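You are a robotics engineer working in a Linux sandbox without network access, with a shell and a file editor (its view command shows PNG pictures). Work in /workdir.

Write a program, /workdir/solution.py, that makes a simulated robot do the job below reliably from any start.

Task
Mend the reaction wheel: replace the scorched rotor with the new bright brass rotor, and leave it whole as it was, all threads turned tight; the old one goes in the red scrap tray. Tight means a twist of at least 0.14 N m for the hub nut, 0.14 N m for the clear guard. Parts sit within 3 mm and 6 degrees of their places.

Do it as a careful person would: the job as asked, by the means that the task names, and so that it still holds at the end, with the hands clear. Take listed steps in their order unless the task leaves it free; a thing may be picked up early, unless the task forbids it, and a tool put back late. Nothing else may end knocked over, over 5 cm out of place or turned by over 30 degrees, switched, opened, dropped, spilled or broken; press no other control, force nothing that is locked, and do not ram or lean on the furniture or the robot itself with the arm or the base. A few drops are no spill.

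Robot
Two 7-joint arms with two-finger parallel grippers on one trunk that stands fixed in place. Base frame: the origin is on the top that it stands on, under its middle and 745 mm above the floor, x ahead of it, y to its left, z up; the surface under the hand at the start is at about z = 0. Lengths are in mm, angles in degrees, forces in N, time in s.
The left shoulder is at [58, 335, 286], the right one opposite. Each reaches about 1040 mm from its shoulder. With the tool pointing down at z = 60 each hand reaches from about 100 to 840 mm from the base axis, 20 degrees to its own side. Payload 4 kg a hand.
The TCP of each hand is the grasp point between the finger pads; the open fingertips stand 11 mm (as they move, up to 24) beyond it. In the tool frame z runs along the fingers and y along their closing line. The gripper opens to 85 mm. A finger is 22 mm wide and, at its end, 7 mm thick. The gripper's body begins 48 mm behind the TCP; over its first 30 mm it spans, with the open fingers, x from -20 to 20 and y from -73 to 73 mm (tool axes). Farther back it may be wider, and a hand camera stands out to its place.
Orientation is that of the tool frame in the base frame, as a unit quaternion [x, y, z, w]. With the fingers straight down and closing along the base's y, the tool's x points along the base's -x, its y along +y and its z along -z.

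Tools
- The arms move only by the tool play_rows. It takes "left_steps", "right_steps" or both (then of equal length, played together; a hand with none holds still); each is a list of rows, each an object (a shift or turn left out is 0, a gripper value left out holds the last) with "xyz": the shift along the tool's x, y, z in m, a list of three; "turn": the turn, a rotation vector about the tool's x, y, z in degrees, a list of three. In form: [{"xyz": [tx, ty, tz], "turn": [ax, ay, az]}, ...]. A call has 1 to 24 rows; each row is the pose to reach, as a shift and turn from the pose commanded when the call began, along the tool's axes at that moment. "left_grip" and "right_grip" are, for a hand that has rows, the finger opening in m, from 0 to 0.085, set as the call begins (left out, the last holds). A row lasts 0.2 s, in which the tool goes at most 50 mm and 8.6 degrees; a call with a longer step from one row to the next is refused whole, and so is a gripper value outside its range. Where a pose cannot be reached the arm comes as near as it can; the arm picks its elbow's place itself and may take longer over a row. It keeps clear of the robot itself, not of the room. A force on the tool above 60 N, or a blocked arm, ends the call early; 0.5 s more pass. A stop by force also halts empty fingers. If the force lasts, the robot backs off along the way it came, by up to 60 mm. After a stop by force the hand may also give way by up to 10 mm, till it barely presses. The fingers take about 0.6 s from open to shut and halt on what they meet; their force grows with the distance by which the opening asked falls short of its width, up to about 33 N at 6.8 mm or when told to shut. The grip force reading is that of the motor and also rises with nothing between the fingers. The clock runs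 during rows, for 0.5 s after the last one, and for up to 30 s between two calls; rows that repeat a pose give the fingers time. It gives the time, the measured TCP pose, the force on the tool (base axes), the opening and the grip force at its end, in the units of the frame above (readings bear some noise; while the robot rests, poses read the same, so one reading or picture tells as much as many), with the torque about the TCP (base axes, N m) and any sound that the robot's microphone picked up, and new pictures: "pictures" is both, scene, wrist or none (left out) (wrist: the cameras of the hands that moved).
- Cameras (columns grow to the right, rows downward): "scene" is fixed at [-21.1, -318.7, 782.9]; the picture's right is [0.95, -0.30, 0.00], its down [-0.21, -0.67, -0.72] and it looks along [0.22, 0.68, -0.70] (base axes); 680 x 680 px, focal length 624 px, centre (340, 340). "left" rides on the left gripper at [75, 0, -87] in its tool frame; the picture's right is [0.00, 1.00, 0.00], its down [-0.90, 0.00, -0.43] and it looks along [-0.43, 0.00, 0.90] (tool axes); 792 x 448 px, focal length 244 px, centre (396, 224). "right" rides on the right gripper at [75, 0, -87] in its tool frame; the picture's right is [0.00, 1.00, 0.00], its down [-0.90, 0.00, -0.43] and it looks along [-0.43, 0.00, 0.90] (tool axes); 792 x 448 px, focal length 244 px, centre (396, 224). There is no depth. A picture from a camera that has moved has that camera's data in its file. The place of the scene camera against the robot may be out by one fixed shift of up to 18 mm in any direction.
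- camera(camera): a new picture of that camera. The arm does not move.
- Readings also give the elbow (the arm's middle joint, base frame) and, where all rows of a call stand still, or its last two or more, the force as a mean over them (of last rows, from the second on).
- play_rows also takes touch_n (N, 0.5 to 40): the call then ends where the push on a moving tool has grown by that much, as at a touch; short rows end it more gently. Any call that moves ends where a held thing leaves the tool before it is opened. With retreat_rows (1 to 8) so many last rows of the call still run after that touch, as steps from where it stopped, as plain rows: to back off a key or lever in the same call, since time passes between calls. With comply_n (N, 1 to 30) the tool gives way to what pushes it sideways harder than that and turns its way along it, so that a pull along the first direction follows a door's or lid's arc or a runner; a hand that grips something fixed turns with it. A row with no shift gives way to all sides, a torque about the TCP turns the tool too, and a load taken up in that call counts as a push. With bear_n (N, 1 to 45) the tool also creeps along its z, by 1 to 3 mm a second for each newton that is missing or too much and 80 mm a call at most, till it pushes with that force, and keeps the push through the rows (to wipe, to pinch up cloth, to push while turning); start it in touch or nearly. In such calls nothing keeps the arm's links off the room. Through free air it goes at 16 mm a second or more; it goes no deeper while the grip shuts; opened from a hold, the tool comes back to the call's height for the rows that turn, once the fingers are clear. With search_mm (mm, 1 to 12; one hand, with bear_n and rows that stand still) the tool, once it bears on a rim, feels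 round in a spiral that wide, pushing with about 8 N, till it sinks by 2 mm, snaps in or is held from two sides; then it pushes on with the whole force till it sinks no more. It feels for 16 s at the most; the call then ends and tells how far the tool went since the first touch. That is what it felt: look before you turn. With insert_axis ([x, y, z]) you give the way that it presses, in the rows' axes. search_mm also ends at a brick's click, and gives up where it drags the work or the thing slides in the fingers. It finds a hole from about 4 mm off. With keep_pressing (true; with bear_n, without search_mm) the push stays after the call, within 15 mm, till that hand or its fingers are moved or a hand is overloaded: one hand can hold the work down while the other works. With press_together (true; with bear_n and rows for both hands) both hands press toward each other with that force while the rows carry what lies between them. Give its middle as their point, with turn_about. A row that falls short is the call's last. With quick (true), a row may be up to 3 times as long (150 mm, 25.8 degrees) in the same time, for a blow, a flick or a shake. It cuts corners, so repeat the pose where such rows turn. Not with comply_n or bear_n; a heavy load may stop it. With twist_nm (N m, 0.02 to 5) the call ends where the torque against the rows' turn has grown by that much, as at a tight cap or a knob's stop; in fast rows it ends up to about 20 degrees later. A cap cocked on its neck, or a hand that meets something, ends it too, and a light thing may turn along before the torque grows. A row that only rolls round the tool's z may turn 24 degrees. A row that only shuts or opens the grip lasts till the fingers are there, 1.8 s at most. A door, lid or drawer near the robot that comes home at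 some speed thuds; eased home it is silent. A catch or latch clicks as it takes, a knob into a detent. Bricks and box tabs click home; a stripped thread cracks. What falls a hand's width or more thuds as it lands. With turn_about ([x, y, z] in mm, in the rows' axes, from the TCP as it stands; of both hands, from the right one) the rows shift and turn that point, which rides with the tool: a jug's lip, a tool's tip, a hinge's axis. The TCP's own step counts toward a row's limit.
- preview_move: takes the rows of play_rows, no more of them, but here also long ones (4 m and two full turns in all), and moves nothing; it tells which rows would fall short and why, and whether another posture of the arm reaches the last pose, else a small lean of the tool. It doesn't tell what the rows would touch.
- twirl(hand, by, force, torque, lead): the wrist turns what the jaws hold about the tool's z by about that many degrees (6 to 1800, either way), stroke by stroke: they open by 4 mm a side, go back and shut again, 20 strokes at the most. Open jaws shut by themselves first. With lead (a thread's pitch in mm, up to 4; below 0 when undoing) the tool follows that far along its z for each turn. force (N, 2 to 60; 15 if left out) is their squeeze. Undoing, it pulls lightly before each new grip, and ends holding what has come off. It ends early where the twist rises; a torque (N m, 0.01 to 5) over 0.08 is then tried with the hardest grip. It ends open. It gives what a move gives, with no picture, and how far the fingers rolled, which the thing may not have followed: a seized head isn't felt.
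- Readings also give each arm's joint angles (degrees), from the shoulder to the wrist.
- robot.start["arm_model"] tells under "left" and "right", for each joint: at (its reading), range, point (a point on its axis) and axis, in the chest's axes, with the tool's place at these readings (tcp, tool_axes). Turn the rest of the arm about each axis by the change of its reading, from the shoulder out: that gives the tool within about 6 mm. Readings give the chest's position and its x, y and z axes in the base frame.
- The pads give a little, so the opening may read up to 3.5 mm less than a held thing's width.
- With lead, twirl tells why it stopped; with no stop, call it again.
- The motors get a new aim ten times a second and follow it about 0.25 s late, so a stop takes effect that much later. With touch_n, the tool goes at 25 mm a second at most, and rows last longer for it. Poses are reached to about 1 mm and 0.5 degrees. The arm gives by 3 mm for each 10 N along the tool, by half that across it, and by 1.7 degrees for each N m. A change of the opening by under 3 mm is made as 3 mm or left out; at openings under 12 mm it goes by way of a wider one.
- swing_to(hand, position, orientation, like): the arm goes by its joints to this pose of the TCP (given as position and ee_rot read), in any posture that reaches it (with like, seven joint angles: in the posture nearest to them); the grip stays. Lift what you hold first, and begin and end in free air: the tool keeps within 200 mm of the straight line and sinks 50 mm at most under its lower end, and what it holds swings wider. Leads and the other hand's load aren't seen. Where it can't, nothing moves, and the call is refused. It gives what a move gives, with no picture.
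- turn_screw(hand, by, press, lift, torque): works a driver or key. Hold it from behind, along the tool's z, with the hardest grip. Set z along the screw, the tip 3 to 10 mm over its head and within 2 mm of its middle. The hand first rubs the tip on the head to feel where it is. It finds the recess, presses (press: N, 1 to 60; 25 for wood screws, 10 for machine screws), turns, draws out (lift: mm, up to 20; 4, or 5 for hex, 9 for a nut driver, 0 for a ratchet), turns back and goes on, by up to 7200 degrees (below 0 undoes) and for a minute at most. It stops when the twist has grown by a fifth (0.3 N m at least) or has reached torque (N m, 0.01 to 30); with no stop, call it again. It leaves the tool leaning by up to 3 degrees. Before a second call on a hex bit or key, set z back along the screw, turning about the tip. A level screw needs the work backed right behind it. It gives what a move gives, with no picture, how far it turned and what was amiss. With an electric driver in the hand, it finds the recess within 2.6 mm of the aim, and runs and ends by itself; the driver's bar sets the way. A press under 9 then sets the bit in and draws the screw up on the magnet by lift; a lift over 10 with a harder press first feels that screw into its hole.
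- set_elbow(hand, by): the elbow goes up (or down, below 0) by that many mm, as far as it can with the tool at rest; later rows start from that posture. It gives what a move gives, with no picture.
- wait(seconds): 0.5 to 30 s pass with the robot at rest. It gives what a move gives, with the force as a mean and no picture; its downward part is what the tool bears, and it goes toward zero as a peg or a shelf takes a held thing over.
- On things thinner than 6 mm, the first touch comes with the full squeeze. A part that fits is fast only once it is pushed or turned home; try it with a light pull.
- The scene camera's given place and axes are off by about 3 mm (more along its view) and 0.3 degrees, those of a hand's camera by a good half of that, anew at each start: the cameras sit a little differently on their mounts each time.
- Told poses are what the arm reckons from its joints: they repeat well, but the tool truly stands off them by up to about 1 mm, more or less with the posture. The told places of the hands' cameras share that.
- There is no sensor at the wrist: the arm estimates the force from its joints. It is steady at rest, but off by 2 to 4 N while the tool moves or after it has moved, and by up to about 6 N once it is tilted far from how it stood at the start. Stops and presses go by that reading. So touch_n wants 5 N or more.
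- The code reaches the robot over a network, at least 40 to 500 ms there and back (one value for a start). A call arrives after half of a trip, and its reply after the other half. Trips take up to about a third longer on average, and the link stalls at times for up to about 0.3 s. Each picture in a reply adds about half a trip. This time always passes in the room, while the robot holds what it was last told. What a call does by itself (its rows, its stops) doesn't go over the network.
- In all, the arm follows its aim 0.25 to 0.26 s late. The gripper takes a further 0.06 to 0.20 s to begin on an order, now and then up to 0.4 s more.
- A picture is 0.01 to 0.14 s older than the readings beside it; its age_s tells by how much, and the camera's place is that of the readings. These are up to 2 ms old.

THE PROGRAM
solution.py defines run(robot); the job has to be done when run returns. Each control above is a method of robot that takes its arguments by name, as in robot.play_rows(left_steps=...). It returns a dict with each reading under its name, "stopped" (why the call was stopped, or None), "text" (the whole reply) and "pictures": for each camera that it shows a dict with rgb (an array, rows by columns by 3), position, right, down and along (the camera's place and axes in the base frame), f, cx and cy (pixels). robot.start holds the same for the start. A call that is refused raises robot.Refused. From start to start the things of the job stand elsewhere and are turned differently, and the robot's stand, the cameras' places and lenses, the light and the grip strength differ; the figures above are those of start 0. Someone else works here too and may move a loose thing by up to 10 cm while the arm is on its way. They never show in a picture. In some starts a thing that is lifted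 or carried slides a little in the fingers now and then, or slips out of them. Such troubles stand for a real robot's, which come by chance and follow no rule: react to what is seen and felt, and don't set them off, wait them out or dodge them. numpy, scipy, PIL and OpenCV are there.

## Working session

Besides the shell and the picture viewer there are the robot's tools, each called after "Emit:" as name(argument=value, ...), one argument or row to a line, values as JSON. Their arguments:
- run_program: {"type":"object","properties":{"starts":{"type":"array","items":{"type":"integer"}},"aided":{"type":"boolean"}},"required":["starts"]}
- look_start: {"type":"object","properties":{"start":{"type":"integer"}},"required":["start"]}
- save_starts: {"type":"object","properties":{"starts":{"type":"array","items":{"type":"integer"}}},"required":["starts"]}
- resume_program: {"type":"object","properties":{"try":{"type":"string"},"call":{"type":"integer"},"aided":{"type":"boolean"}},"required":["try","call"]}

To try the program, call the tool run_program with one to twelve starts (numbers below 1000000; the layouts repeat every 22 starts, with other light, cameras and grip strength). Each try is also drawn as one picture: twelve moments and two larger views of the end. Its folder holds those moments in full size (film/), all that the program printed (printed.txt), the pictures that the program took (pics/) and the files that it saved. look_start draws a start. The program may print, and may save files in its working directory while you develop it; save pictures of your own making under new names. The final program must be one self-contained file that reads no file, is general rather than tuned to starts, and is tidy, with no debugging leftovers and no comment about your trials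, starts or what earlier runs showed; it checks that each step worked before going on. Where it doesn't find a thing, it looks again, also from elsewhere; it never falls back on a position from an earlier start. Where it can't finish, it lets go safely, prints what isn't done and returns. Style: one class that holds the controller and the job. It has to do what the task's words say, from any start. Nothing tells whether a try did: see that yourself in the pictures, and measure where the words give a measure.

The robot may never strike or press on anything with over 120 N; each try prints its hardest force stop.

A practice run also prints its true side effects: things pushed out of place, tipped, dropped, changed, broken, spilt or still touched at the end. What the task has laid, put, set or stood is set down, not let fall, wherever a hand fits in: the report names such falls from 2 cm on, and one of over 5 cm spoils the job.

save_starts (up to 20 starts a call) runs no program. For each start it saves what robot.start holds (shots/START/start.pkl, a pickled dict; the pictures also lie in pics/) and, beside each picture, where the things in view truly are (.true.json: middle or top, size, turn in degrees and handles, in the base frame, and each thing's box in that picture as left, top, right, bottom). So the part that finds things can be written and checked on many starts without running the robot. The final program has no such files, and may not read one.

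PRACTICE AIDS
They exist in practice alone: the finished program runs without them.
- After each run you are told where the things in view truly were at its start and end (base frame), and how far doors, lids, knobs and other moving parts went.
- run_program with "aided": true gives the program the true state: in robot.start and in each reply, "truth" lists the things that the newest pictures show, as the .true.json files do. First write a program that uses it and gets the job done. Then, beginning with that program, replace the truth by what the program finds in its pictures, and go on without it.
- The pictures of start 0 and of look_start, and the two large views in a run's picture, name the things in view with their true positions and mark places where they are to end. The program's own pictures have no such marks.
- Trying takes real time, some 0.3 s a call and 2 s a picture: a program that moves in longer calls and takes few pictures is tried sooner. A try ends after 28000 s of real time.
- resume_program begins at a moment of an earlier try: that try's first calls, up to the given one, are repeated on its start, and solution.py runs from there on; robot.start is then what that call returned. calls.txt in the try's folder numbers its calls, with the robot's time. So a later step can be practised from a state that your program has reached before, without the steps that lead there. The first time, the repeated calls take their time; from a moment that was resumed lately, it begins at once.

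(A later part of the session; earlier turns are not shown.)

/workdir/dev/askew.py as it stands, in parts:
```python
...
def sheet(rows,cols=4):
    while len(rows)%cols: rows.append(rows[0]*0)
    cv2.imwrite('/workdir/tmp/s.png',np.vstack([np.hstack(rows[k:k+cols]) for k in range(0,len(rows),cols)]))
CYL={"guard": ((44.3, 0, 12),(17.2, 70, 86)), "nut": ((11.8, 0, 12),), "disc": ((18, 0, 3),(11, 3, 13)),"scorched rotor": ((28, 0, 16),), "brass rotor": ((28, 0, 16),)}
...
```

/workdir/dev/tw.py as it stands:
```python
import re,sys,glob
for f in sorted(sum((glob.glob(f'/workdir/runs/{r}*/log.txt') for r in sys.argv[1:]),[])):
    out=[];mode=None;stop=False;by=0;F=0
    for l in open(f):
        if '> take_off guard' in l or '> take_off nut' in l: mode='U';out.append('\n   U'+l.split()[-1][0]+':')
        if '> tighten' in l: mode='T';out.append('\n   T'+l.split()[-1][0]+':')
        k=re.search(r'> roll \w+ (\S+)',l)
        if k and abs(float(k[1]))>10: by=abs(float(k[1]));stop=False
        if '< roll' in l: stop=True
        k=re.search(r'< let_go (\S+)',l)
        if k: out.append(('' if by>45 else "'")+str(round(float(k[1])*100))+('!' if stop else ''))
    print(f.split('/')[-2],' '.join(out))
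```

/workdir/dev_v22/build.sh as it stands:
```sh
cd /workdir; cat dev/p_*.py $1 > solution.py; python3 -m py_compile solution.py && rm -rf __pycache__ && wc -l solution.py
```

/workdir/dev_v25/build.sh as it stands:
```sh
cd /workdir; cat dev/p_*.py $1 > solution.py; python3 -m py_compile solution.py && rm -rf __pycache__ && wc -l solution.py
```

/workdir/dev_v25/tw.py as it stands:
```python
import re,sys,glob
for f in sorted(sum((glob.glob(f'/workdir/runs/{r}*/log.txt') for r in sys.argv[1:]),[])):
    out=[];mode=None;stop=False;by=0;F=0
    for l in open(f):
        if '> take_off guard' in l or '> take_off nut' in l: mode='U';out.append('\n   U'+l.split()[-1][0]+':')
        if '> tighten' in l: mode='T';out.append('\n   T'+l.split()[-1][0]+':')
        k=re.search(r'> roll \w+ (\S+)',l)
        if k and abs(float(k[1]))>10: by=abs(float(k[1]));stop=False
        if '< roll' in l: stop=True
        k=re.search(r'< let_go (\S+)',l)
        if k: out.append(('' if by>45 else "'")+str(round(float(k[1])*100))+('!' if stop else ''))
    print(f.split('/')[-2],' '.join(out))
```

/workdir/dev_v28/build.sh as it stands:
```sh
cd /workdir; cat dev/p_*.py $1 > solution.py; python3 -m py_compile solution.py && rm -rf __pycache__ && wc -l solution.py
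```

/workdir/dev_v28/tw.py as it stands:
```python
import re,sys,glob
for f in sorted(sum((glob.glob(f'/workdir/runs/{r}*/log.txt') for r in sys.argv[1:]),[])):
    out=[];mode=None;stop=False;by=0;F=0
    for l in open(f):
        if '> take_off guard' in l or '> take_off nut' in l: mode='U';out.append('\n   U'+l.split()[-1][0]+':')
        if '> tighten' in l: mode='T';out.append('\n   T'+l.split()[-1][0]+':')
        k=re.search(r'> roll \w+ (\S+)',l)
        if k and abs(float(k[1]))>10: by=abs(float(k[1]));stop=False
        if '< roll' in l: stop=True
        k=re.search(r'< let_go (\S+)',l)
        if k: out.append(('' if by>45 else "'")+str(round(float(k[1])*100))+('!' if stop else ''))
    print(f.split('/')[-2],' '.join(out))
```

Emit:
run_program(
  starts=[200,201,202,203,204,205,206,207,208,209,210,211],
)

```text
start 200: the program ran to its end; ended at 1142 s after 614 calls; force stops 0; side effects: none; picture: runs/030_start200/film.png
truly, at the start (base frame, mm): wheel motor base middle [53.0, -179.0, 34.0], turned 92.0 degrees; bright brass rotor middle [170.0, -223.0, 8.0], turned -48.0 degrees; encoder disc middle [53.0, -179.0, 52.0], turned 92.0 degrees; clear guard middle [53.0, -179.0, 55.0], turned 92.0 degrees; scorched rotor middle [53.0, -179.0, 38.0], turned 92.0 degrees; scrap top [208.0, -478.0, 4.0], turned 67.0 degrees; red scrap tray middle [208.0, -478.0, 15.0], turned 67.0 degrees
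truly, at the end (base frame, mm): wheel motor base middle [54.0, -179.0, 34.0], turned 89.0 degrees; bright brass rotor middle [54.0, -179.0, 38.0], turned 169.0 degrees; encoder disc middle [54.0, -179.0, 52.0], turned 98.0 degrees; hub nut middle [54.0, -179.0, 65.0], turned 127.0 degrees; clear guard middle [54.0, -179.0, 55.0], turned 130.0 degrees; scorched rotor middle [207.0, -478.0, 12.0], turned 107.0 degrees; scrap top [208.0, -478.0, 4.0], turned 67.0 degrees; red scrap tray middle [208.0, -478.0, 15.0], turned 67.0 degrees
The wheel is mended.

start 201: the program ran to its end; ended at 823 s after 437 calls; force stops 0; side effects: none; picture: runs/030_start201/film.png
truly, at the start (base frame, mm): wheel motor base middle [247.0, 320.0, 34.0], turned -174.0 degrees; bright brass rotor middle [78.0, 194.0, 8.0], turned 75.0 degrees; encoder disc middle [247.0, 320.0, 52.0], turned -174.0 degrees; hub nut middle [247.0, 320.0, 65.0], turned -174.0 degrees; clear guard middle [247.0, 320.0, 55.0], turned -174.0 degrees; scorched rotor middle [247.0, 320.0, 38.0], turned -174.0 degrees; scrap top [340.0, 503.0, 4.0], turned -132.0 degrees; leaflet middle [365.0, 101.0, 133.0], turned -144.0 degrees; red scrap tray middle [340.0, 503.0, 15.0], turned -132.0 degrees; window handle middle [484.0, -334.0, 532.0], turned to 0.0 degrees (shut 0.0, open 90.0)
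truly, at the end (base frame, mm): wheel motor base middle [248.0, 316.0, 34.0], turned 180.0 degrees; bright brass rotor middle [249.0, 316.0, 38.0], turned -33.0 degrees; encoder disc middle [248.0, 316.0, 52.0], turned -158.0 degrees; hub nut middle [248.0, 316.0, 65.0], turned -56.0 degrees; clear guard middle [248.0, 316.0, 55.0], turned -168.0 degrees; scorched rotor middle [342.0, 503.0, 12.0], turned 96.0 degrees; scrap top [340.0, 503.0, 4.0], turned -132.0 degrees; window handle middle [484.0, -334.0, 532.0], turned to 0.0 degrees (shut 0.0, open 90.0)
truly, parts that move: window handle turns from 0 (shut) to 90 (open) degrees: 0 at the start, 0 to 0 on the way, 0 at the end
The wheel is mended.

start 202: the program ran to its end; ended at 898 s after 443 calls; force stops 0; side effects: none; picture: runs/030_start202/film.png
truly, at the start (base frame, mm): wheel motor base middle [179.0, 140.0, 34.0], turned -119.0 degrees; bright brass rotor middle [11.0, 160.0, 8.0], turned 31.0 degrees; encoder disc middle [179.0, 140.0, 52.0], turned -119.0 degrees; hub nut middle [179.0, 140.0, 65.0], turned -119.0 degrees; clear guard middle [179.0, 140.0, 55.0], turned -119.0 degrees; scorched rotor middle [179.0, 140.0, 38.0], turned -119.0 degrees; scrap top [209.0, 342.0, 4.0], turned 133.0 degrees; leaflet middle [474.0, 152.0, 133.0], turned -74.0 degrees; red scrap tray middle [209.0, 342.0, 15.0], turned 133.0 degrees; bronze filter middle [355.0, -305.0, 22.0], turned -90.0 degrees
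truly, at the end (base frame, mm): wheel motor base middle [179.0, 145.0, 34.0], turned -122.0 degrees; bright brass rotor middle [180.0, 145.0, 38.0], turned -8.0 degrees; encoder disc middle [180.0, 145.0, 52.0], turned -143.0 degrees; hub nut middle [179.0, 145.0, 65.0], turned -3.0 degrees; clear guard middle [179.0, 145.0, 55.0], turned -114.0 degrees; scorched rotor middle [208.0, 342.0, 12.0], turned -132.0 degrees; scrap top [209.0, 342.0, 4.0], turned 133.0 degrees; bronze filter middle [355.0, -305.0, 22.0], turned -90.0 degrees
The wheel is mended.

start 203: the program ran to its end; ended at 907 s after 498 calls; force stops 0; side effects: none; picture: runs/030_start203/film.png
truly, at the start (base frame, mm): wheel motor base middle [140.0, 85.0, 34.0], turned -70.0 degrees; bright brass rotor middle [55.0, 203.0, 8.0], turned -16.0 degrees; encoder disc middle [140.0, 85.0, 52.0], turned -70.0 degrees; hub nut middle [140.0, 85.0, 65.0], turned -70.0 degrees; clear guard middle [140.0, 85.0, 55.0], turned -70.0 degrees; scorched rotor middle [140.0, 85.0, 38.0], turned -70.0 degrees; scrap top [284.0, 310.0, 4.0], turned -105.0 degrees; leaflet middle [393.0, 18.0, 133.0], turned -132.0 degrees; red scrap tray middle [284.0, 310.0, 15.0], turned -105.0 degrees
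truly, at the end (base frame, mm): wheel motor base middle [139.0, 85.0, 34.0], turned -70.0 degrees; bright brass rotor middle [139.0, 85.0, 38.0], turned -135.0 degrees; encoder disc middle [139.0, 85.0, 52.0], turned -75.0 degrees; hub nut middle [139.0, 85.0, 65.0], turned 62.0 degrees; clear guard middle [139.0, 85.0, 55.0], turned -62.0 degrees; scorched rotor middle [286.0, 311.0, 12.0], turned -60.0 degrees; scrap top [284.0, 310.0, 4.0], turned -105.0 degrees; leaflet middle [393.0, 18.0, 133.0], turned -132.0 degrees
Setback: the scorched rotor left the fingers
The wheel is mended.

start 204: the program ran to its end; ended at 894 s after 457 calls; force stops 0; side effects: none; picture: runs/030_start204/film.png
truly, at the start (base frame, mm): wheel motor base middle [179.0, 223.0, 34.0], turned -168.0 degrees; bright brass rotor middle [8.0, 184.0, 8.0], turned 39.0 degrees; encoder disc middle [179.0, 223.0, 52.0], turned -168.0 degrees; clear guard middle [179.0, 223.0, 55.0], turned -168.0 degrees; scorched rotor middle [179.0, 223.0, 38.0], turned -168.0 degrees; scrap top [301.0, 400.0, 4.0], turned -159.0 degrees; leaflet middle [426.0, 6.0, 133.0], turned -121.0 degrees; red scrap tray middle [301.0, 400.0, 15.0], turned -159.0 degrees; top tool chest drawer middle [844.0, 641.0, 112.0], slid to 0.0 (shut 0.0, open 375.0)
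truly, at the end (base frame, mm): wheel motor base middle [180.0, 218.0, 34.0], turned -171.0 degrees; bright brass rotor middle [180.0, 218.0, 38.0], turned -77.0 degrees; encoder disc middle [180.0, 218.0, 52.0], turned -174.0 degrees; hub nut middle [180.0, 218.0, 65.0], turned -163.0 degrees; clear guard middle [180.0, 218.0, 55.0], turned -123.0 degrees; scorched rotor middle [303.0, 398.0, 12.0], turned -143.0 degrees; scrap top [301.0, 400.0, 4.0], turned -159.0 degrees
truly, parts that move: top tool chest drawer slides from 0 (shut) to 375 (open) mm: 0 at the start, 0 to 0 on the way, 0 at the end
The wheel is mended.

start 205: the program ran to its end; ended at 892 s after 452 calls; force stops 0; side effects: none; picture: runs/030_start205/film.png
truly, at the start (base frame, mm): wheel motor base middle [282.0, 233.0, 34.0], turned 171.0 degrees; bright brass rotor middle [171.0, 362.0, 8.0], turned 55.0 degrees; encoder disc middle [282.0, 233.0, 52.0], turned 171.0 degrees; hub nut middle [282.0, 233.0, 65.0], turned 171.0 degrees; clear guard middle [282.0, 233.0, 55.0], turned 171.0 degrees; scorched rotor middle [282.0, 233.0, 38.0], turned 171.0 degrees; scrap top [365.0, 411.0, 4.0], turned -149.0 degrees; leaflet middle [462.0, 51.0, 133.0], turned -142.0 degrees; red scrap tray middle [365.0, 411.0, 15.0], turned -149.0 degrees
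truly, at the end (base frame, mm): wheel motor base middle [283.0, 234.0, 34.0], turned 170.0 degrees; bright brass rotor middle [283.0, 234.0, 38.0], turned 147.0 degrees; encoder disc middle [283.0, 234.0, 52.0], turned -167.0 degrees; hub nut middle [283.0, 234.0, 65.0], turned -56.0 degrees; clear guard middle [283.0, 234.0, 55.0], turned 180.0 degrees; scorched rotor middle [365.0, 412.0, 12.0], turned 155.0 degrees; scrap top [365.0, 411.0, 4.0], turned -149.0 degrees
The wheel is mended.

start 206: the program ran to its end; ended at 968 s after 480 calls; force stops 0; side effects: none; picture: runs/030_start206/film.png
truly, at the start (base frame, mm): wheel motor base middle [258.0, 322.0, 34.0], turned -120.0 degrees; encoder disc middle [258.0, 322.0, 52.0], turned -120.0 degrees; hub nut middle [258.0, 322.0, 65.0], turned -120.0 degrees; clear guard middle [258.0, 322.0, 55.0], turned -120.0 degrees; scorched rotor middle [258.0, 322.0, 38.0], turned -120.0 degrees; scrap top [337.0, 516.0, 4.0], turned -119.0 degrees; leaflet middle [370.0, 82.0, 133.0], turned -126.0 degrees; red scrap tray middle [337.0, 516.0, 15.0], turned -119.0 degrees
truly, at the end (base frame, mm): wheel motor base middle [258.0, 325.0, 34.0], turned -122.0 degrees; bright brass rotor middle [258.0, 325.0, 38.0], turned -66.0 degrees; encoder disc middle [258.0, 325.0, 52.0], turned -142.0 degrees; hub nut middle [258.0, 325.0, 65.0], turned -98.0 degrees; clear guard middle [258.0, 325.0, 55.0], turned -113.0 degrees; scorched rotor middle [336.0, 516.0, 12.0], turned -100.0 degrees; scrap top [337.0, 516.0, 4.0], turned -119.0 degrees
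The wheel is mended.

start 207: the program ran to its end; ended at 833 s after 438 calls; force stops 0; side effects: none; picture: runs/030_start207/film.png
truly, at the start (base frame, mm): wheel motor base middle [140.0, 21.0, 34.0], turned 98.0 degrees; bright brass rotor middle [278.0, 0.0, 8.0], turned 72.0 degrees; encoder disc middle [140.0, 21.0, 52.0], turned 98.0 degrees; clear guard middle [140.0, 21.0, 55.0], turned 98.0 degrees; scorched rotor middle [140.0, 21.0, 38.0], turned 98.0 degrees; scrap top [148.0, -182.0, 4.0], turned 93.0 degrees
truly, at the end (base frame, mm): wheel motor base middle [139.0, 21.0, 34.0], turned 98.0 degrees; bright brass rotor middle [139.0, 20.0, 38.0], turned 46.0 degrees; encoder disc middle [139.0, 20.0, 52.0], turned 85.0 degrees; hub nut middle [139.0, 21.0, 65.0], turned -142.0 degrees; clear guard middle [139.0, 21.0, 55.0], turned 150.0 degrees; scorched rotor middle [148.0, -182.0, 12.0], turned 148.0 degrees; scrap top [148.0, -182.0, 4.0], turned 93.0 degrees; microfibre cloth middle [-199.0, -899.0, 223.0], its own corners [[-360.0, -1073.0, 223.0], [-37.0, -1058.0, 224.0], [-45.0, -735.0, 223.0], [-368.0, -750.0, 225.0]], 100% lying open; top tool chest drawer middle [-94.0, -900.0, 112.0], slid to 0.0 (shut 0.0, open 375.0)
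truly, parts that move: top tool chest drawer slides from 0 (shut) to 375 (open) mm: 0 at the start, 0 to 0 on the way, 0 at the end
The wheel is mended.

start 208: the program ran to its end; ended at 926 s after 464 calls; force stops 0; side effects: none; picture: runs/030_start208/film.png
truly, at the start (base frame, mm): wheel motor base middle [1.0, -583.0, 34.0], turned 104.0 degrees; bright brass rotor middle [239.0, -321.0, 8.0], turned 146.0 degrees; encoder disc middle [1.0, -583.0, 52.0], turned 104.0 degrees; clear guard middle [1.0, -583.0, 55.0], turned 104.0 degrees; scorched rotor middle [1.0, -583.0, 38.0], turned 104.0 degrees; scrap top [161.0, -551.0, 4.0], turned 83.0 degrees; red scrap tray middle [161.0, -551.0, 15.0], turned 83.0 degrees
truly, at the end (base frame, mm): wheel motor base middle [-8.0, -588.0, 34.0], turned 104.0 degrees; bright brass rotor middle [-8.0, -588.0, 38.0], turned 29.0 degrees; encoder disc middle [-8.0, -588.0, 52.0], turned 127.0 degrees; clear guard middle [-8.0, -588.0, 55.0], turned 149.0 degrees; scorched rotor middle [159.0, -553.0, 12.0], turned 177.0 degrees; scrap top [161.0, -551.0, 4.0], turned 83.0 degrees; red scrap tray middle [161.0, -551.0, 15.0], turned 83.0 degrees
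The wheel is mended.

start 209: the program ran to its end; ended at 934 s after 494 calls; force stops 0; side effects: none; picture: runs/030_start209/film.png
truly, at the start (base frame, mm): wheel motor base middle [261.0, 220.0, 34.0], turned -177.0 degrees; bright brass rotor middle [112.0, 146.0, 8.0], turned 42.0 degrees; encoder disc middle [261.0, 220.0, 52.0], turned -177.0 degrees; hub nut middle [261.0, 220.0, 65.0], turned -177.0 degrees; clear guard middle [261.0, 220.0, 55.0], turned -177.0 degrees; scorched rotor middle [261.0, 220.0, 38.0], turned -177.0 degrees; scrap top [354.0, 411.0, 4.0], turned -144.0 degrees; leaflet middle [519.0, 118.0, 133.0], turned -122.0 degrees; red scrap tray middle [354.0, 411.0, 15.0], turned -144.0 degrees
truly, at the end (base frame, mm): wheel motor base middle [268.0, 221.0, 34.0], turned 165.0 degrees; bright brass rotor middle [268.0, 221.0, 38.0], turned 30.0 degrees; encoder disc middle [268.0, 221.0, 52.0], turned -173.0 degrees; hub nut middle [268.0, 221.0, 65.0], turned -72.0 degrees; clear guard middle [268.0, 221.0, 55.0], turned 175.0 degrees; scorched rotor middle [351.0, 413.0, 12.0], turned -140.0 degrees; scrap top [354.0, 411.0, 4.0], turned -144.0 degrees
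Setback: the fingers didn't get the scorched rotor
The wheel is mended.

start 210: the program ran to its end; ended at 1016 s after 457 calls; force stops 0; side effects: none; picture: runs/030_start210/film.png
truly, at the start (base frame, mm): wheel motor base middle [265.0, 308.0, 34.0], turned -102.0 degrees; bright brass rotor middle [66.0, 172.0, 8.0], turned 22.0 degrees; encoder disc middle [265.0, 308.0, 52.0], turned -102.0 degrees; hub nut middle [265.0, 308.0, 65.0], turned -102.0 degrees; clear guard middle [265.0, 308.0, 55.0], turned -102.0 degrees; scorched rotor middle [265.0, 308.0, 38.0], turned -102.0 degrees; scrap top [276.0, 576.0, 4.0], turned -140.0 degrees; leaflet middle [472.0, 185.0, 133.0], turned -139.0 degrees; red scrap tray middle [276.0, 576.0, 15.0], turned -140.0 degrees
truly, at the end (base frame, mm): wheel motor base middle [261.0, 307.0, 34.0], turned -107.0 degrees; bright brass rotor middle [261.0, 307.0, 38.0], turned -55.0 degrees; encoder disc middle [261.0, 307.0, 52.0], turned -106.0 degrees; hub nut middle [261.0, 307.0, 65.0], turned -104.0 degrees; clear guard middle [261.0, 307.0, 55.0], turned -58.0 degrees; scorched rotor middle [278.0, 575.0, 12.0], turned 40.0 degrees; scrap top [276.0, 576.0, 4.0], turned -140.0 degrees; window sash middle [379.0, -474.0, 720.0], turned to 0.0 degrees (shut 0.0, open 80.0)
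truly, parts that move: window sash turns from 0 (shut) to 80 (open) degrees: 0 at the start, 0 to 0 on the way, 0 at the end
The wheel is mended.

start 211: the program ran to its end; ended at 887 s after 413 calls; force stops 0; side effects: none; picture: runs/030_start211/film.png
truly, at the start (base frame, mm): wheel motor base middle [6.0, -141.0, 34.0], turned 87.0 degrees; bright brass rotor middle [212.0, -161.0, 8.0], turned -111.0 degrees; encoder disc middle [6.0, -141.0, 52.0], turned 87.0 degrees; clear guard middle [6.0, -141.0, 55.0], turned 87.0 degrees; scorched rotor middle [6.0, -141.0, 38.0], turned 87.0 degrees; scrap top [233.0, -354.0, 4.0], turned 95.0 degrees; red scrap tray middle [233.0, -354.0, 15.0], turned 95.0 degrees
truly, at the end (base frame, mm): wheel motor base middle [5.0, -142.0, 34.0], turned 84.0 degrees; bright brass rotor middle [5.0, -142.0, 38.0], turned -134.0 degrees; encoder disc middle [5.0, -142.0, 52.0], turned 81.0 degrees; hub nut middle [5.0, -142.0, 65.0], turned -149.0 degrees; clear guard middle [5.0, -142.0, 55.0], turned 91.0 degrees; scorched rotor middle [231.0, -355.0, 12.0], turned 162.0 degrees; scrap top [233.0, -354.0, 4.0], turned 95.0 degrees
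The wheel is mended.
```

```bash
cd /workdir; cp -r dev dev_v30; cp solution.py dev_v30/solution_clean.py; ls runs/030_start209 runs/030_start209/film | head -30; ls runs/030_start209/pics | wc -l; head -5 runs/030_start209/calls.txt
```

```text
runs/030_start209:
calls.txt
film
film.png
pics
printed.txt
solution.py

runs/030_start209/film:
00_0s.png
01_45s.png
02_71s.png
03_106s.png
04_157s.png
05_221s.png
06_280s.png
07_392s.png
08_553s.png
09_725s.png
10_806s.png
11_934s.png
64
1 1.6 s play_rows
2 2.7 s play_rows
3 3.0 s preview_move
4 6.5 s play_rows
5 9.9 s play_rows
```

View /workdir/runs/030_start209/film.png

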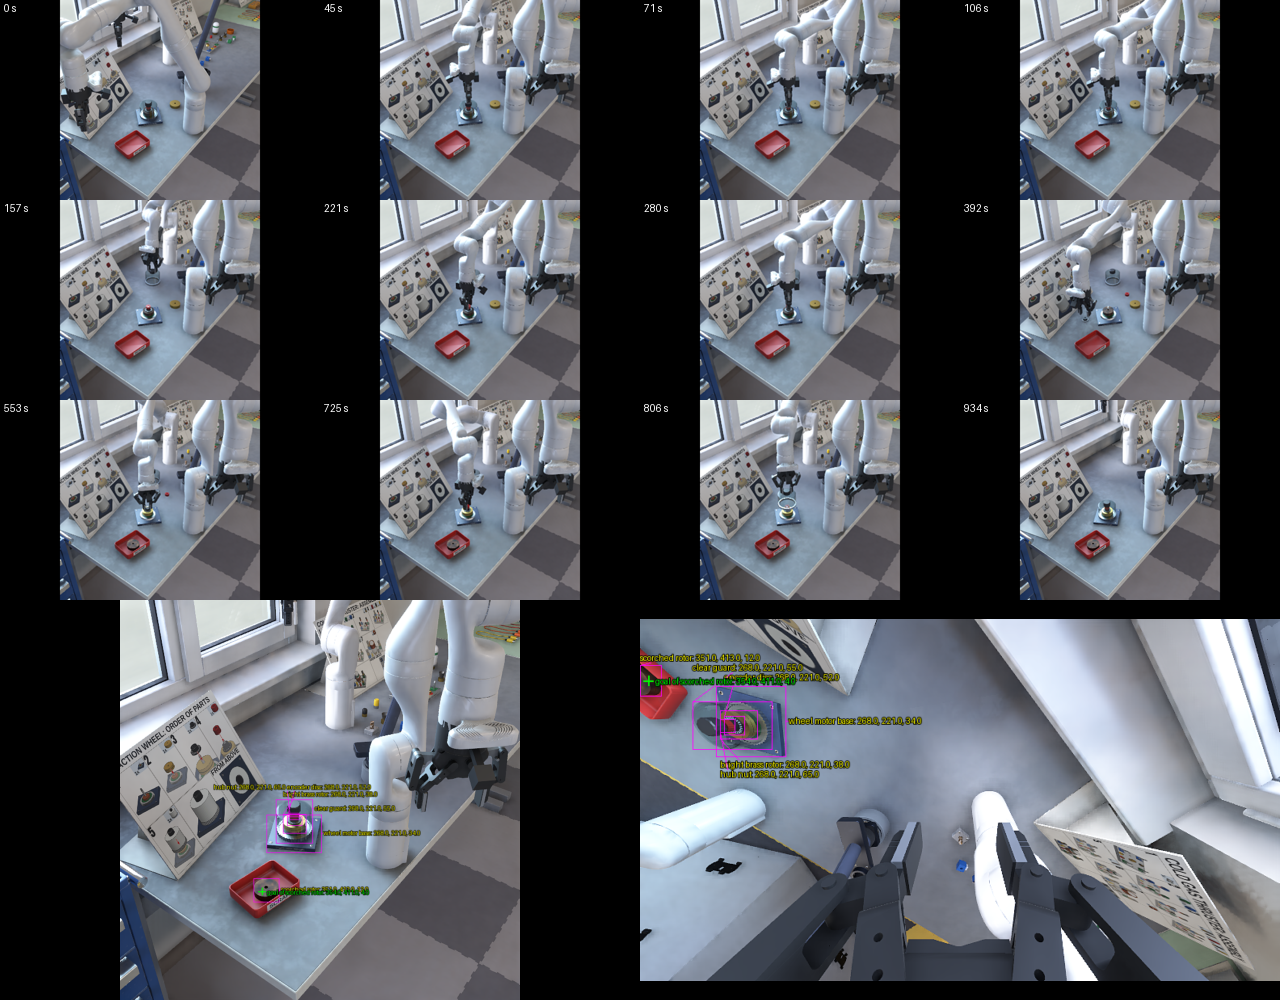

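```bash
cd /workdir; ls runs/030_start209/pics | head -80 | tr '\n' ' '; python3 - <<'E'
import cv2,glob,numpy as np
fs=sorted(glob.glob('runs/030_start209/pics/*.png'))
print(len(fs))
ims=[]
for f in fs[8:32]:
    im=cv2.imread(f)
    if im.shape[1]!=792: continue
    im=cv2.resize(im,(396,224),interpolation=cv2.INTER_AREA); cv2.putText(im,f[-14:],(2,12),0,.45,(0,255,255),1); ims.append(im)
while len(ims)%4: ims.append(ims[0]*0)
cv2.imwrite('tmp/s.png',np.vstack([np.hstack(ims[k:k+4]) for k in range(0,len(ims),4)]))
E
```

```text
000_left.json 000_left.png 000_right.json 000_right.png 000_scene.json 000_scene.png 007_right.json 007_right.png 008_left.json 008_left.png 013_left.json 013_left.png 019_left.json 019_left.png 026_right.json 026_right.png 028_right.json 028_right.png 031_right.json 031_right.png 034_right.json 034_right.png 097_right.json 097_right.png 110_right.json 110_right.png 212_right.json 212_right.png 222_right.json 222_right.png 233_right.json 233_right.png 243_right.json 243_right.png 255_right.json 255_right.png 270_left.json 270_left.png 285_left.json 285_left.png 288_left.json 288_left.png 302_left.json 302_left.png 311_left.json 311_left.png 315_left.json 315_left.png 320_right.json 320_right.png 330_right.json 330_right.png 338_right.json 338_right.png 349_right.json 349_right.png 358_right.json 358_right.png 368_right.json 368_right.png 474_right.json 474_right.png 485_right.json 485_right.png 32
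```

View /workdir/tmp/s.png

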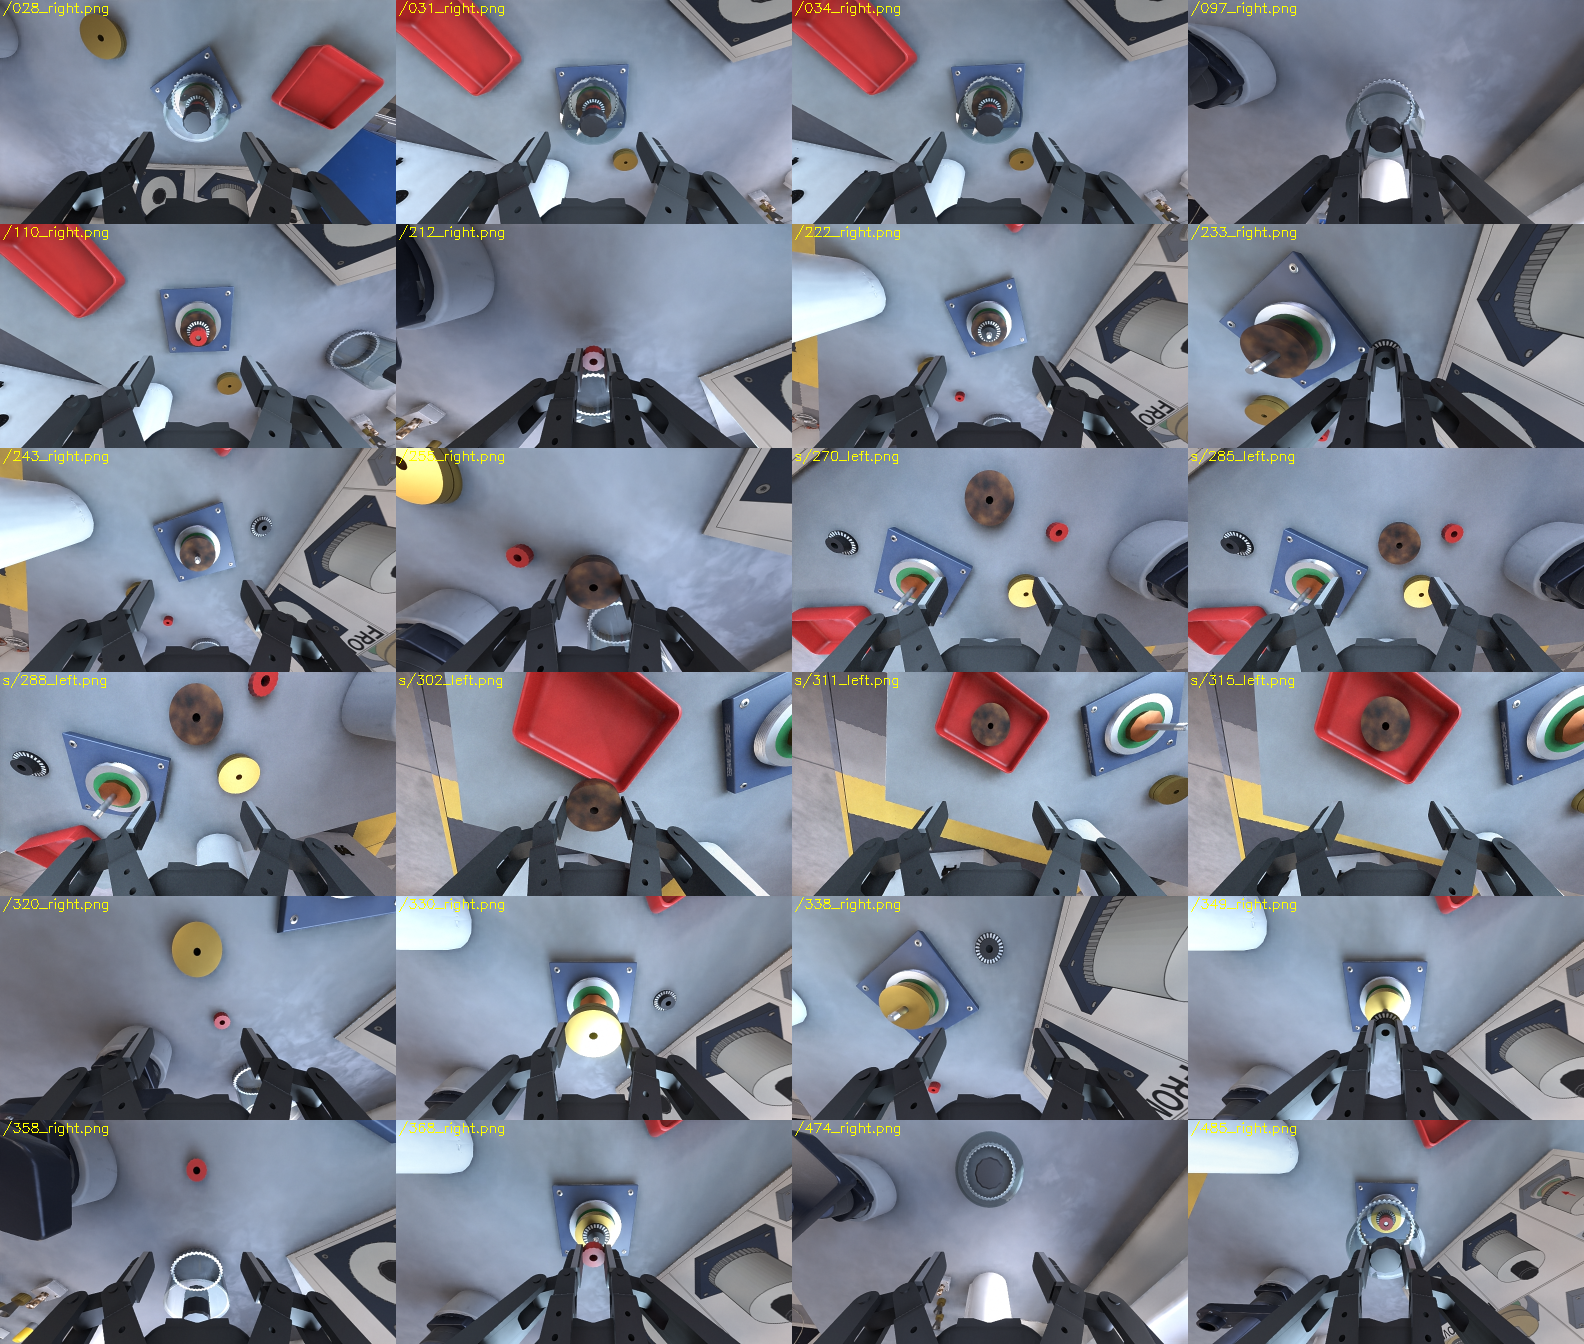

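```bash
cd /workdir; sh dev/build.sh dev/dbg.py; df -h /workdir | tail -1; du -sh runs
```

```text
1543 solution.py
/dev/vda        252G  6.1G   76G   8% /
4.5G	runs
```

Emit:
run_program(
  starts=[212,213,214,215,216,217,218,219,220,221,222,223],
  aided=true,
)

```text
start 212: the program ran to its end; ended at 877 s after 452 calls; force stops 0; side effects: none; picture: runs/031_start212/film.png
truly, at the start (base frame, mm): wheel motor base middle [344.0, 312.0, 34.0], turned -105.0 degrees; bright brass rotor middle [40.0, 132.0, 8.0], turned -12.0 degrees; encoder disc middle [344.0, 312.0, 52.0], turned -105.0 degrees; hub nut middle [344.0, 312.0, 65.0], turned -105.0 degrees; clear guard middle [344.0, 312.0, 55.0], turned -105.0 degrees; scorched rotor middle [344.0, 312.0, 38.0], turned -105.0 degrees; scrap top [306.0, 542.0, 4.0], turned -125.0 degrees; leaflet middle [474.0, 79.0, 133.0], turned -134.0 degrees; red scrap tray middle [306.0, 542.0, 15.0], turned -125.0 degrees
truly, at the end (base frame, mm): wheel motor base middle [345.0, 311.0, 34.0], turned -107.0 degrees; bright brass rotor middle [345.0, 311.0, 38.0], turned -20.0 degrees; encoder disc middle [345.0, 311.0, 52.0], turned -128.0 degrees; hub nut middle [345.0, 311.0, 65.0], turned 35.0 degrees; clear guard middle [345.0, 311.0, 55.0], turned -61.0 degrees; scorched rotor middle [308.0, 543.0, 12.0], turned -115.0 degrees
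The wheel is mended.
[t=876] end

start 213: the program ran to its end; ended at 1021 s after 490 calls; force stops 0; side effects: none; picture: runs/031_start213/film.png
truly, at the start (base frame, mm): wheel motor base middle [330.0, 275.0, 34.0], turned -112.0 degrees; bright brass rotor middle [67.0, 192.0, 8.0], turned 27.0 degrees; encoder disc middle [330.0, 275.0, 52.0], turned -112.0 degrees; hub nut middle [330.0, 275.0, 65.0], turned -112.0 degrees; clear guard middle [330.0, 275.0, 55.0], turned -112.0 degrees; scorched rotor middle [330.0, 275.0, 38.0], turned -112.0 degrees; scrap top [218.0, 415.0, 4.0], turned -144.0 degrees; leaflet middle [501.0, 124.0, 133.0], turned -144.0 degrees; red scrap tray middle [218.0, 415.0, 15.0], turned -144.0 degrees
truly, at the end (base frame, mm): wheel motor base middle [331.0, 274.0, 34.0], turned -114.0 degrees; bright brass rotor middle [331.0, 274.0, 38.0], turned 114.0 degrees; encoder disc middle [331.0, 274.0, 52.0], turned -132.0 degrees; hub nut middle [331.0, 274.0, 65.0], turned -58.0 degrees; clear guard middle [331.0, 274.0, 55.0], turned -69.0 degrees; scorched rotor middle [217.0, 412.0, 12.0], turned -147.0 degrees; scrap top [218.0, 415.0, 4.0], turned -144.0 degrees
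Setback: the brass rotor left the fingers
Setback: the brass rotor left the fingers
The wheel is mended.
[t=1021] end

start 214: the simulator could not run this start; take another

start 215: the program ran to its end; ended at 1023 s after 490 calls; force stops 0; side effects: none; picture: runs/031_start215/film.png
truly, at the start (base frame, mm): wheel motor base middle [243.0, 153.0, 34.0], turned -116.0 degrees; bright brass rotor middle [93.0, -20.0, 8.0], turned -10.0 degrees; encoder disc middle [243.0, 153.0, 52.0], turned -116.0 degrees; clear guard middle [243.0, 153.0, 55.0], turned -116.0 degrees; scorched rotor middle [243.0, 153.0, 38.0], turned -116.0 degrees; scrap top [70.0, 134.0, 4.0], turned 103.0 degrees; leaflet middle [492.0, 202.0, 133.0], turned -88.0 degrees; microfibre cloth middle [450.0, 949.0, 223.0], its own corners [[610.0, 1123.0, 223.0], [287.0, 1108.0, 224.0], [296.0, 785.0, 223.0], [618.0, 800.0, 225.0]], 100% lying open; red scrap tray middle [70.0, 134.0, 15.0], turned 103.0 degrees
truly, at the end (base frame, mm): wheel motor base middle [244.0, 154.0, 34.0], turned -116.0 degrees; bright brass rotor middle [244.0, 153.0, 38.0], turned 149.0 degrees; encoder disc middle [244.0, 153.0, 52.0], turned -99.0 degrees; hub nut middle [244.0, 154.0, 65.0], turned 44.0 degrees; clear guard middle [244.0, 154.0, 55.0], turned -109.0 degrees; scorched rotor middle [68.0, 134.0, 12.0], turned -162.0 degrees; scrap top [70.0, 134.0, 4.0], turned 103.0 degrees; bronze filter middle [355.0, -405.0, 22.0], turned -90.0 degrees
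The wheel is mended.
[t=1023] end

start 216: the program ran to its end; ended at 977 s after 480 calls; force stops 0; side effects: none; picture: runs/031_start216/film.png
truly, at the start (base frame, mm): wheel motor base middle [271.0, 233.0, 34.0], turned -111.0 degrees; bright brass rotor middle [59.0, 214.0, 8.0], turned 36.0 degrees; encoder disc middle [271.0, 233.0, 52.0], turned -111.0 degrees; hub nut middle [271.0, 233.0, 65.0], turned -111.0 degrees; clear guard middle [271.0, 233.0, 55.0], turned -111.0 degrees; scorched rotor middle [271.0, 233.0, 38.0], turned -111.0 degrees; scrap top [406.0, 423.0, 4.0], turned -174.0 degrees; leaflet middle [458.0, 48.0, 133.0], turned -153.0 degrees; red scrap tray middle [406.0, 423.0, 15.0], turned -174.0 degrees; window handle middle [484.0, -334.0, 532.0], turned to 0.0 degrees (shut 0.0, open 90.0)
truly, at the end (base frame, mm): wheel motor base middle [275.0, 235.0, 34.0], turned -117.0 degrees; bright brass rotor middle [274.0, 235.0, 38.0], turned -141.0 degrees; encoder disc middle [275.0, 235.0, 52.0], turned -114.0 degrees; hub nut middle [275.0, 235.0, 65.0], turned 34.0 degrees; clear guard middle [275.0, 235.0, 55.0], turned -65.0 degrees; scorched rotor middle [406.0, 423.0, 12.0], turned -41.0 degrees; scrap top [406.0, 423.0, 4.0], turned -174.0 degrees; window handle middle [484.0, -334.0, 532.0], turned to 0.0 degrees (shut 0.0, open 90.0)
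truly, parts that move: window handle turns from 0 (shut) to 90 (open) degrees: 0 at the start, 0 to 0 on the way, 0 at the end
The wheel is mended.
[t=976] end

start 217: the program ran to its end; ended at 963 s after 467 calls; force stops 0; side effects: none; picture: runs/031_start217/film.png
truly, at the start (base frame, mm): wheel motor base middle [195.0, 220.0, 34.0], turned -123.0 degrees; bright brass rotor middle [312.0, 331.0, 8.0], turned -27.0 degrees; encoder disc middle [195.0, 220.0, 52.0], turned -123.0 degrees; hub nut middle [195.0, 220.0, 65.0], turned -123.0 degrees; clear guard middle [195.0, 220.0, 55.0], turned -123.0 degrees; scorched rotor middle [195.0, 220.0, 38.0], turned -123.0 degrees; scrap top [406.0, 453.0, 4.0], turned -143.0 degrees; leaflet middle [449.0, 111.0, 133.0], turned -139.0 degrees; red scrap tray middle [406.0, 453.0, 15.0], turned -143.0 degrees
truly, at the end (base frame, mm): wheel motor base middle [196.0, 222.0, 34.0], turned -125.0 degrees; bright brass rotor middle [196.0, 222.0, 38.0], turned -42.0 degrees; encoder disc middle [196.0, 222.0, 52.0], turned -104.0 degrees; hub nut middle [196.0, 222.0, 65.0], turned 3.0 degrees; clear guard middle [196.0, 222.0, 55.0], turned -118.0 degrees; scorched rotor middle [407.0, 450.0, 12.0], turned 131.0 degrees; scrap top [406.0, 453.0, 4.0], turned -143.0 degrees
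Setback: the fingers didn't get the scorched rotor
The wheel is mended.
[t=963] end

start 218: the program ran to its end; ended at 1040 s after 459 calls; force stops 0; side effects: none; picture: runs/031_start218/film.png
truly, at the start (base frame, mm): wheel motor base middle [175.0, 239.0, 34.0], turned -46.0 degrees; bright brass rotor middle [2.0, 174.0, 8.0], turned -65.0 degrees; encoder disc middle [175.0, 239.0, 52.0], turned -46.0 degrees; hub nut middle [175.0, 239.0, 65.0], turned -46.0 degrees; clear guard middle [175.0, 239.0, 55.0], turned -46.0 degrees; scorched rotor middle [175.0, 239.0, 38.0], turned -46.0 degrees; scrap top [254.0, 404.0, 4.0], turned -164.0 degrees; leaflet middle [344.0, 119.0, 133.0], turned -142.0 degrees; red scrap tray middle [254.0, 404.0, 15.0], turned -164.0 degrees
truly, at the end (base frame, mm): wheel motor base middle [175.0, 240.0, 34.0], turned -48.0 degrees; bright brass rotor middle [175.0, 240.0, 38.0], turned -120.0 degrees; encoder disc middle [175.0, 240.0, 52.0], turned -18.0 degrees; hub nut middle [175.0, 240.0, 65.0], turned -28.0 degrees; clear guard middle [175.0, 240.0, 55.0], turned -40.0 degrees; scorched rotor middle [251.0, 404.0, 12.0], turned 27.0 degrees; scrap top [254.0, 404.0, 4.0], turned -164.0 degrees
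The wheel is mended.
[t=1040] end

start 219: the program ran to its end; ended at 841 s after 444 calls; force stops 0; side effects: none; picture: runs/031_start219/film.png
truly, at the start (base frame, mm): wheel motor base middle [162.0, 194.0, 34.0], turned -132.0 degrees; bright brass rotor middle [211.0, 346.0, 8.0], turned -18.0 degrees; encoder disc middle [162.0, 194.0, 52.0], turned -132.0 degrees; hub nut middle [162.0, 194.0, 65.0], turned -132.0 degrees; clear guard middle [162.0, 194.0, 55.0], turned -132.0 degrees; scorched rotor middle [162.0, 194.0, 38.0], turned -132.0 degrees; scrap top [334.0, 483.0, 4.0], turned -122.0 degrees; leaflet middle [438.0, 51.0, 133.0], turned -140.0 degrees; red scrap tray middle [334.0, 483.0, 15.0], turned -122.0 degrees
truly, at the end (base frame, mm): wheel motor base middle [165.0, 195.0, 34.0], turned -132.0 degrees; bright brass rotor middle [165.0, 194.0, 38.0], turned -47.0 degrees; encoder disc middle [165.0, 194.0, 52.0], turned -98.0 degrees; hub nut middle [165.0, 195.0, 65.0], turned -115.0 degrees; clear guard middle [165.0, 195.0, 55.0], turned -125.0 degrees; scorched rotor middle [334.0, 484.0, 12.0], turned -75.0 degrees; scrap top [334.0, 483.0, 4.0], turned -122.0 degrees
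The wheel is mended.
[t=841] end

start 220: the program ran to its end; ended at 913 s after 435 calls; force stops 0; side effects: none; picture: runs/031_start220/film.png
truly, at the start (base frame, mm): wheel motor base middle [189.0, 367.0, 34.0], turned -99.0 degrees; bright brass rotor middle [166.0, 67.0, 8.0], turned 88.0 degrees; encoder disc middle [189.0, 367.0, 52.0], turned -99.0 degrees; hub nut middle [189.0, 367.0, 65.0], turned -99.0 degrees; clear guard middle [189.0, 367.0, 55.0], turned -99.0 degrees; scorched rotor middle [189.0, 367.0, 38.0], turned -99.0 degrees; scrap top [75.0, 195.0, 4.0], turned 14.0 degrees; leaflet middle [402.0, 346.0, 133.0], turned -82.0 degrees
truly, at the end (base frame, mm): wheel motor base middle [188.0, 366.0, 34.0], turned -105.0 degrees; bright brass rotor middle [188.0, 366.0, 38.0], turned 88.0 degrees; encoder disc middle [188.0, 366.0, 52.0], turned -81.0 degrees; hub nut middle [188.0, 366.0, 65.0], turned 23.0 degrees; clear guard middle [188.0, 366.0, 55.0], turned -93.0 degrees; scorched rotor middle [75.0, 196.0, 12.0], turned 154.0 degrees; scrap top [75.0, 195.0, 4.0], turned 14.0 degrees; bronze filter middle [355.0, -305.0, 22.0], turned -90.0 degrees
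truly, parts that move: window handle turns from 0 (shut) to 90 (open) degrees: 0 at the start, 0 to 0 on the way, 0 at the end
The wheel is mended.
[t=913] end

start 221: the program ran to its end; ended at 806 s after 446 calls; force stops 0; side effects: none; picture: runs/031_start221/film.png
truly, at the start (base frame, mm): wheel motor base middle [249.0, 186.0, 34.0], turned -112.0 degrees; bright brass rotor middle [29.0, 200.0, 8.0], turned 84.0 degrees; encoder disc middle [249.0, 186.0, 52.0], turned -112.0 degrees; hub nut middle [249.0, 186.0, 65.0], turned -112.0 degrees; clear guard middle [249.0, 186.0, 55.0], turned -112.0 degrees; scorched rotor middle [249.0, 186.0, 38.0], turned -112.0 degrees; scrap top [371.0, 427.0, 4.0], turned -118.0 degrees; leaflet middle [383.0, -12.0, 133.0], turned -126.0 degrees; red scrap tray middle [371.0, 427.0, 15.0], turned -118.0 degrees
truly, at the end (base frame, mm): wheel motor base middle [249.0, 184.0, 34.0], turned -112.0 degrees; bright brass rotor middle [249.0, 184.0, 38.0], turned 103.0 degrees; encoder disc middle [249.0, 184.0, 52.0], turned -101.0 degrees; hub nut middle [249.0, 184.0, 65.0], turned 4.0 degrees; clear guard middle [249.0, 184.0, 55.0], turned -104.0 degrees; scorched rotor middle [374.0, 428.0, 12.0], turned -82.0 degrees; scrap top [371.0, 427.0, 4.0], turned -118.0 degrees; leaflet middle [383.0, -12.0, 133.0], turned -126.0 degrees
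The wheel is mended.
[t=806] end

start 222: the program ran to its end; ended at 1014 s after 525 calls; force stops 0; side effects: none; picture: runs/031_start222/film.png
truly, at the start (base frame, mm): wheel motor base middle [53.0, -179.0, 34.0], turned 92.0 degrees; bright brass rotor middle [170.0, -223.0, 8.0], turned -48.0 degrees; encoder disc middle [53.0, -179.0, 52.0], turned 92.0 degrees; clear guard middle [53.0, -179.0, 55.0], turned 92.0 degrees; scorched rotor middle [53.0, -179.0, 38.0], turned 92.0 degrees; scrap top [208.0, -478.0, 4.0], turned 67.0 degrees; red scrap tray middle [208.0, -478.0, 15.0], turned 67.0 degrees
truly, at the end (base frame, mm): wheel motor base middle [52.0, -180.0, 34.0], turned 89.0 degrees; bright brass rotor middle [51.0, -180.0, 38.0], turned 170.0 degrees; encoder disc middle [52.0, -180.0, 52.0], turned 66.0 degrees; hub nut middle [52.0, -180.0, 65.0], turned 86.0 degrees; clear guard middle [52.0, -180.0, 55.0], turned 165.0 degrees; scorched rotor middle [212.0, -479.0, 12.0], turned 82.0 degrees; scrap top [208.0, -478.0, 4.0], turned 67.0 degrees
The wheel is mended.
[t=1014] end

start 223: the simulator could not run this start; take another
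```

```bash
cd /workdir; ls -d runs/031* runs/022*113*; for s in 031_start214 031_start223 022_start113; do echo == $s; ls runs/$s 2>/dev/null | head -8; tail -5 runs/$s/log.txt 2>/dev/null | cut -c1-250; done; cd dev; python3 tw.py 031 | head -30
```

```text
runs/031_start212
runs/031_start213
runs/031_start215
runs/031_start216
runs/031_start217
runs/031_start218
runs/031_start219
runs/031_start220
runs/031_start221
runs/031_start222
== 031_start214
== 031_start223
== 022_start113
031_start212 
   Ug: '-6 2 -4 2 -13 '-4 0 2 
   Un: '-2 -11 -6 -7 -9 -2 3 3 3 14 1 3 10 1 7 
   Tn: -4 2 3 2 1 1 -1 3 3 1 1 2 -1 7 '1 '12 '49! 
   Tg: 6 1 2 2 1 2 3 '2 '16 '72!
031_start213 
   Ug: '-5 7 2 -1 -25 '-1 7 -1 
   Un: '-1 -17 '-2 -8 -13 '-3 1 1 3 2 2 4 5 28 0 7 
   Tn: -4 -4 6 2 -7 0 6 -2 0 3 -1 1 5 0 '4 '15! '47! 
   Tg: 0 5 3 7 -1 9 5 '4 '13 '68!
031_start215 
   Ug: '-4 1 -8 -2 4 3 -5 
   Un: '-15 '0 1 3 -2 -1 8 -3 -3 1 0 3 1 0 -5 1 
   Tn: -2 -1 -1 2 1 0 6! 1 2 4 -2 3 2 5 -3 '3 '0 '18 '4 '46! 
   Tg: 7 4 1 -4 3 4 -3 '-1 '17! '53!
031_start216 
   Ug: '-5 9 4 -15 '-4 -3 -3 3 
   Un: '-1 -1 1 -5 -7 0 8 3 -1 0 2 -5 0 4 1 
   Tn: 4 4 2 2 1 0 3 2 1 0 3 1 0 0 '1 '2 '12 '49! 
   Tg: -3 2 2 1 3 4 3 '3 '15 '44!
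031_start217 
   Ug: '-3 14 1 13 -3 8 9 
   Un: '-3 -10 19 -11 -6 -7 4 11 -3 14 -4 -4 -4 8 2 
   Tn: -2 2 -6 5 3 4 -5 2 4 2 2 1 0 1 '2! '2 '4 '23! '21 
   Tg: 8 2 2 3 3 2 0 '0! '13 '55!
031_start218 
   Ug: '-2 4 2 1 0 -8 1 
   Un: '-3 -6 -2 2 -14 '-2 -7 1 7 -1 0 1 1 0 3 
   Tn: 3 -3 3 2 2 2 3 6 2 1 2 3 2 1 '4 '12 '24 '57! 
   Tg: 2 2 3 1 0 4 2 '3 '15 '55!ls: cannot access 'runs/022*113*': No such file or directory
```

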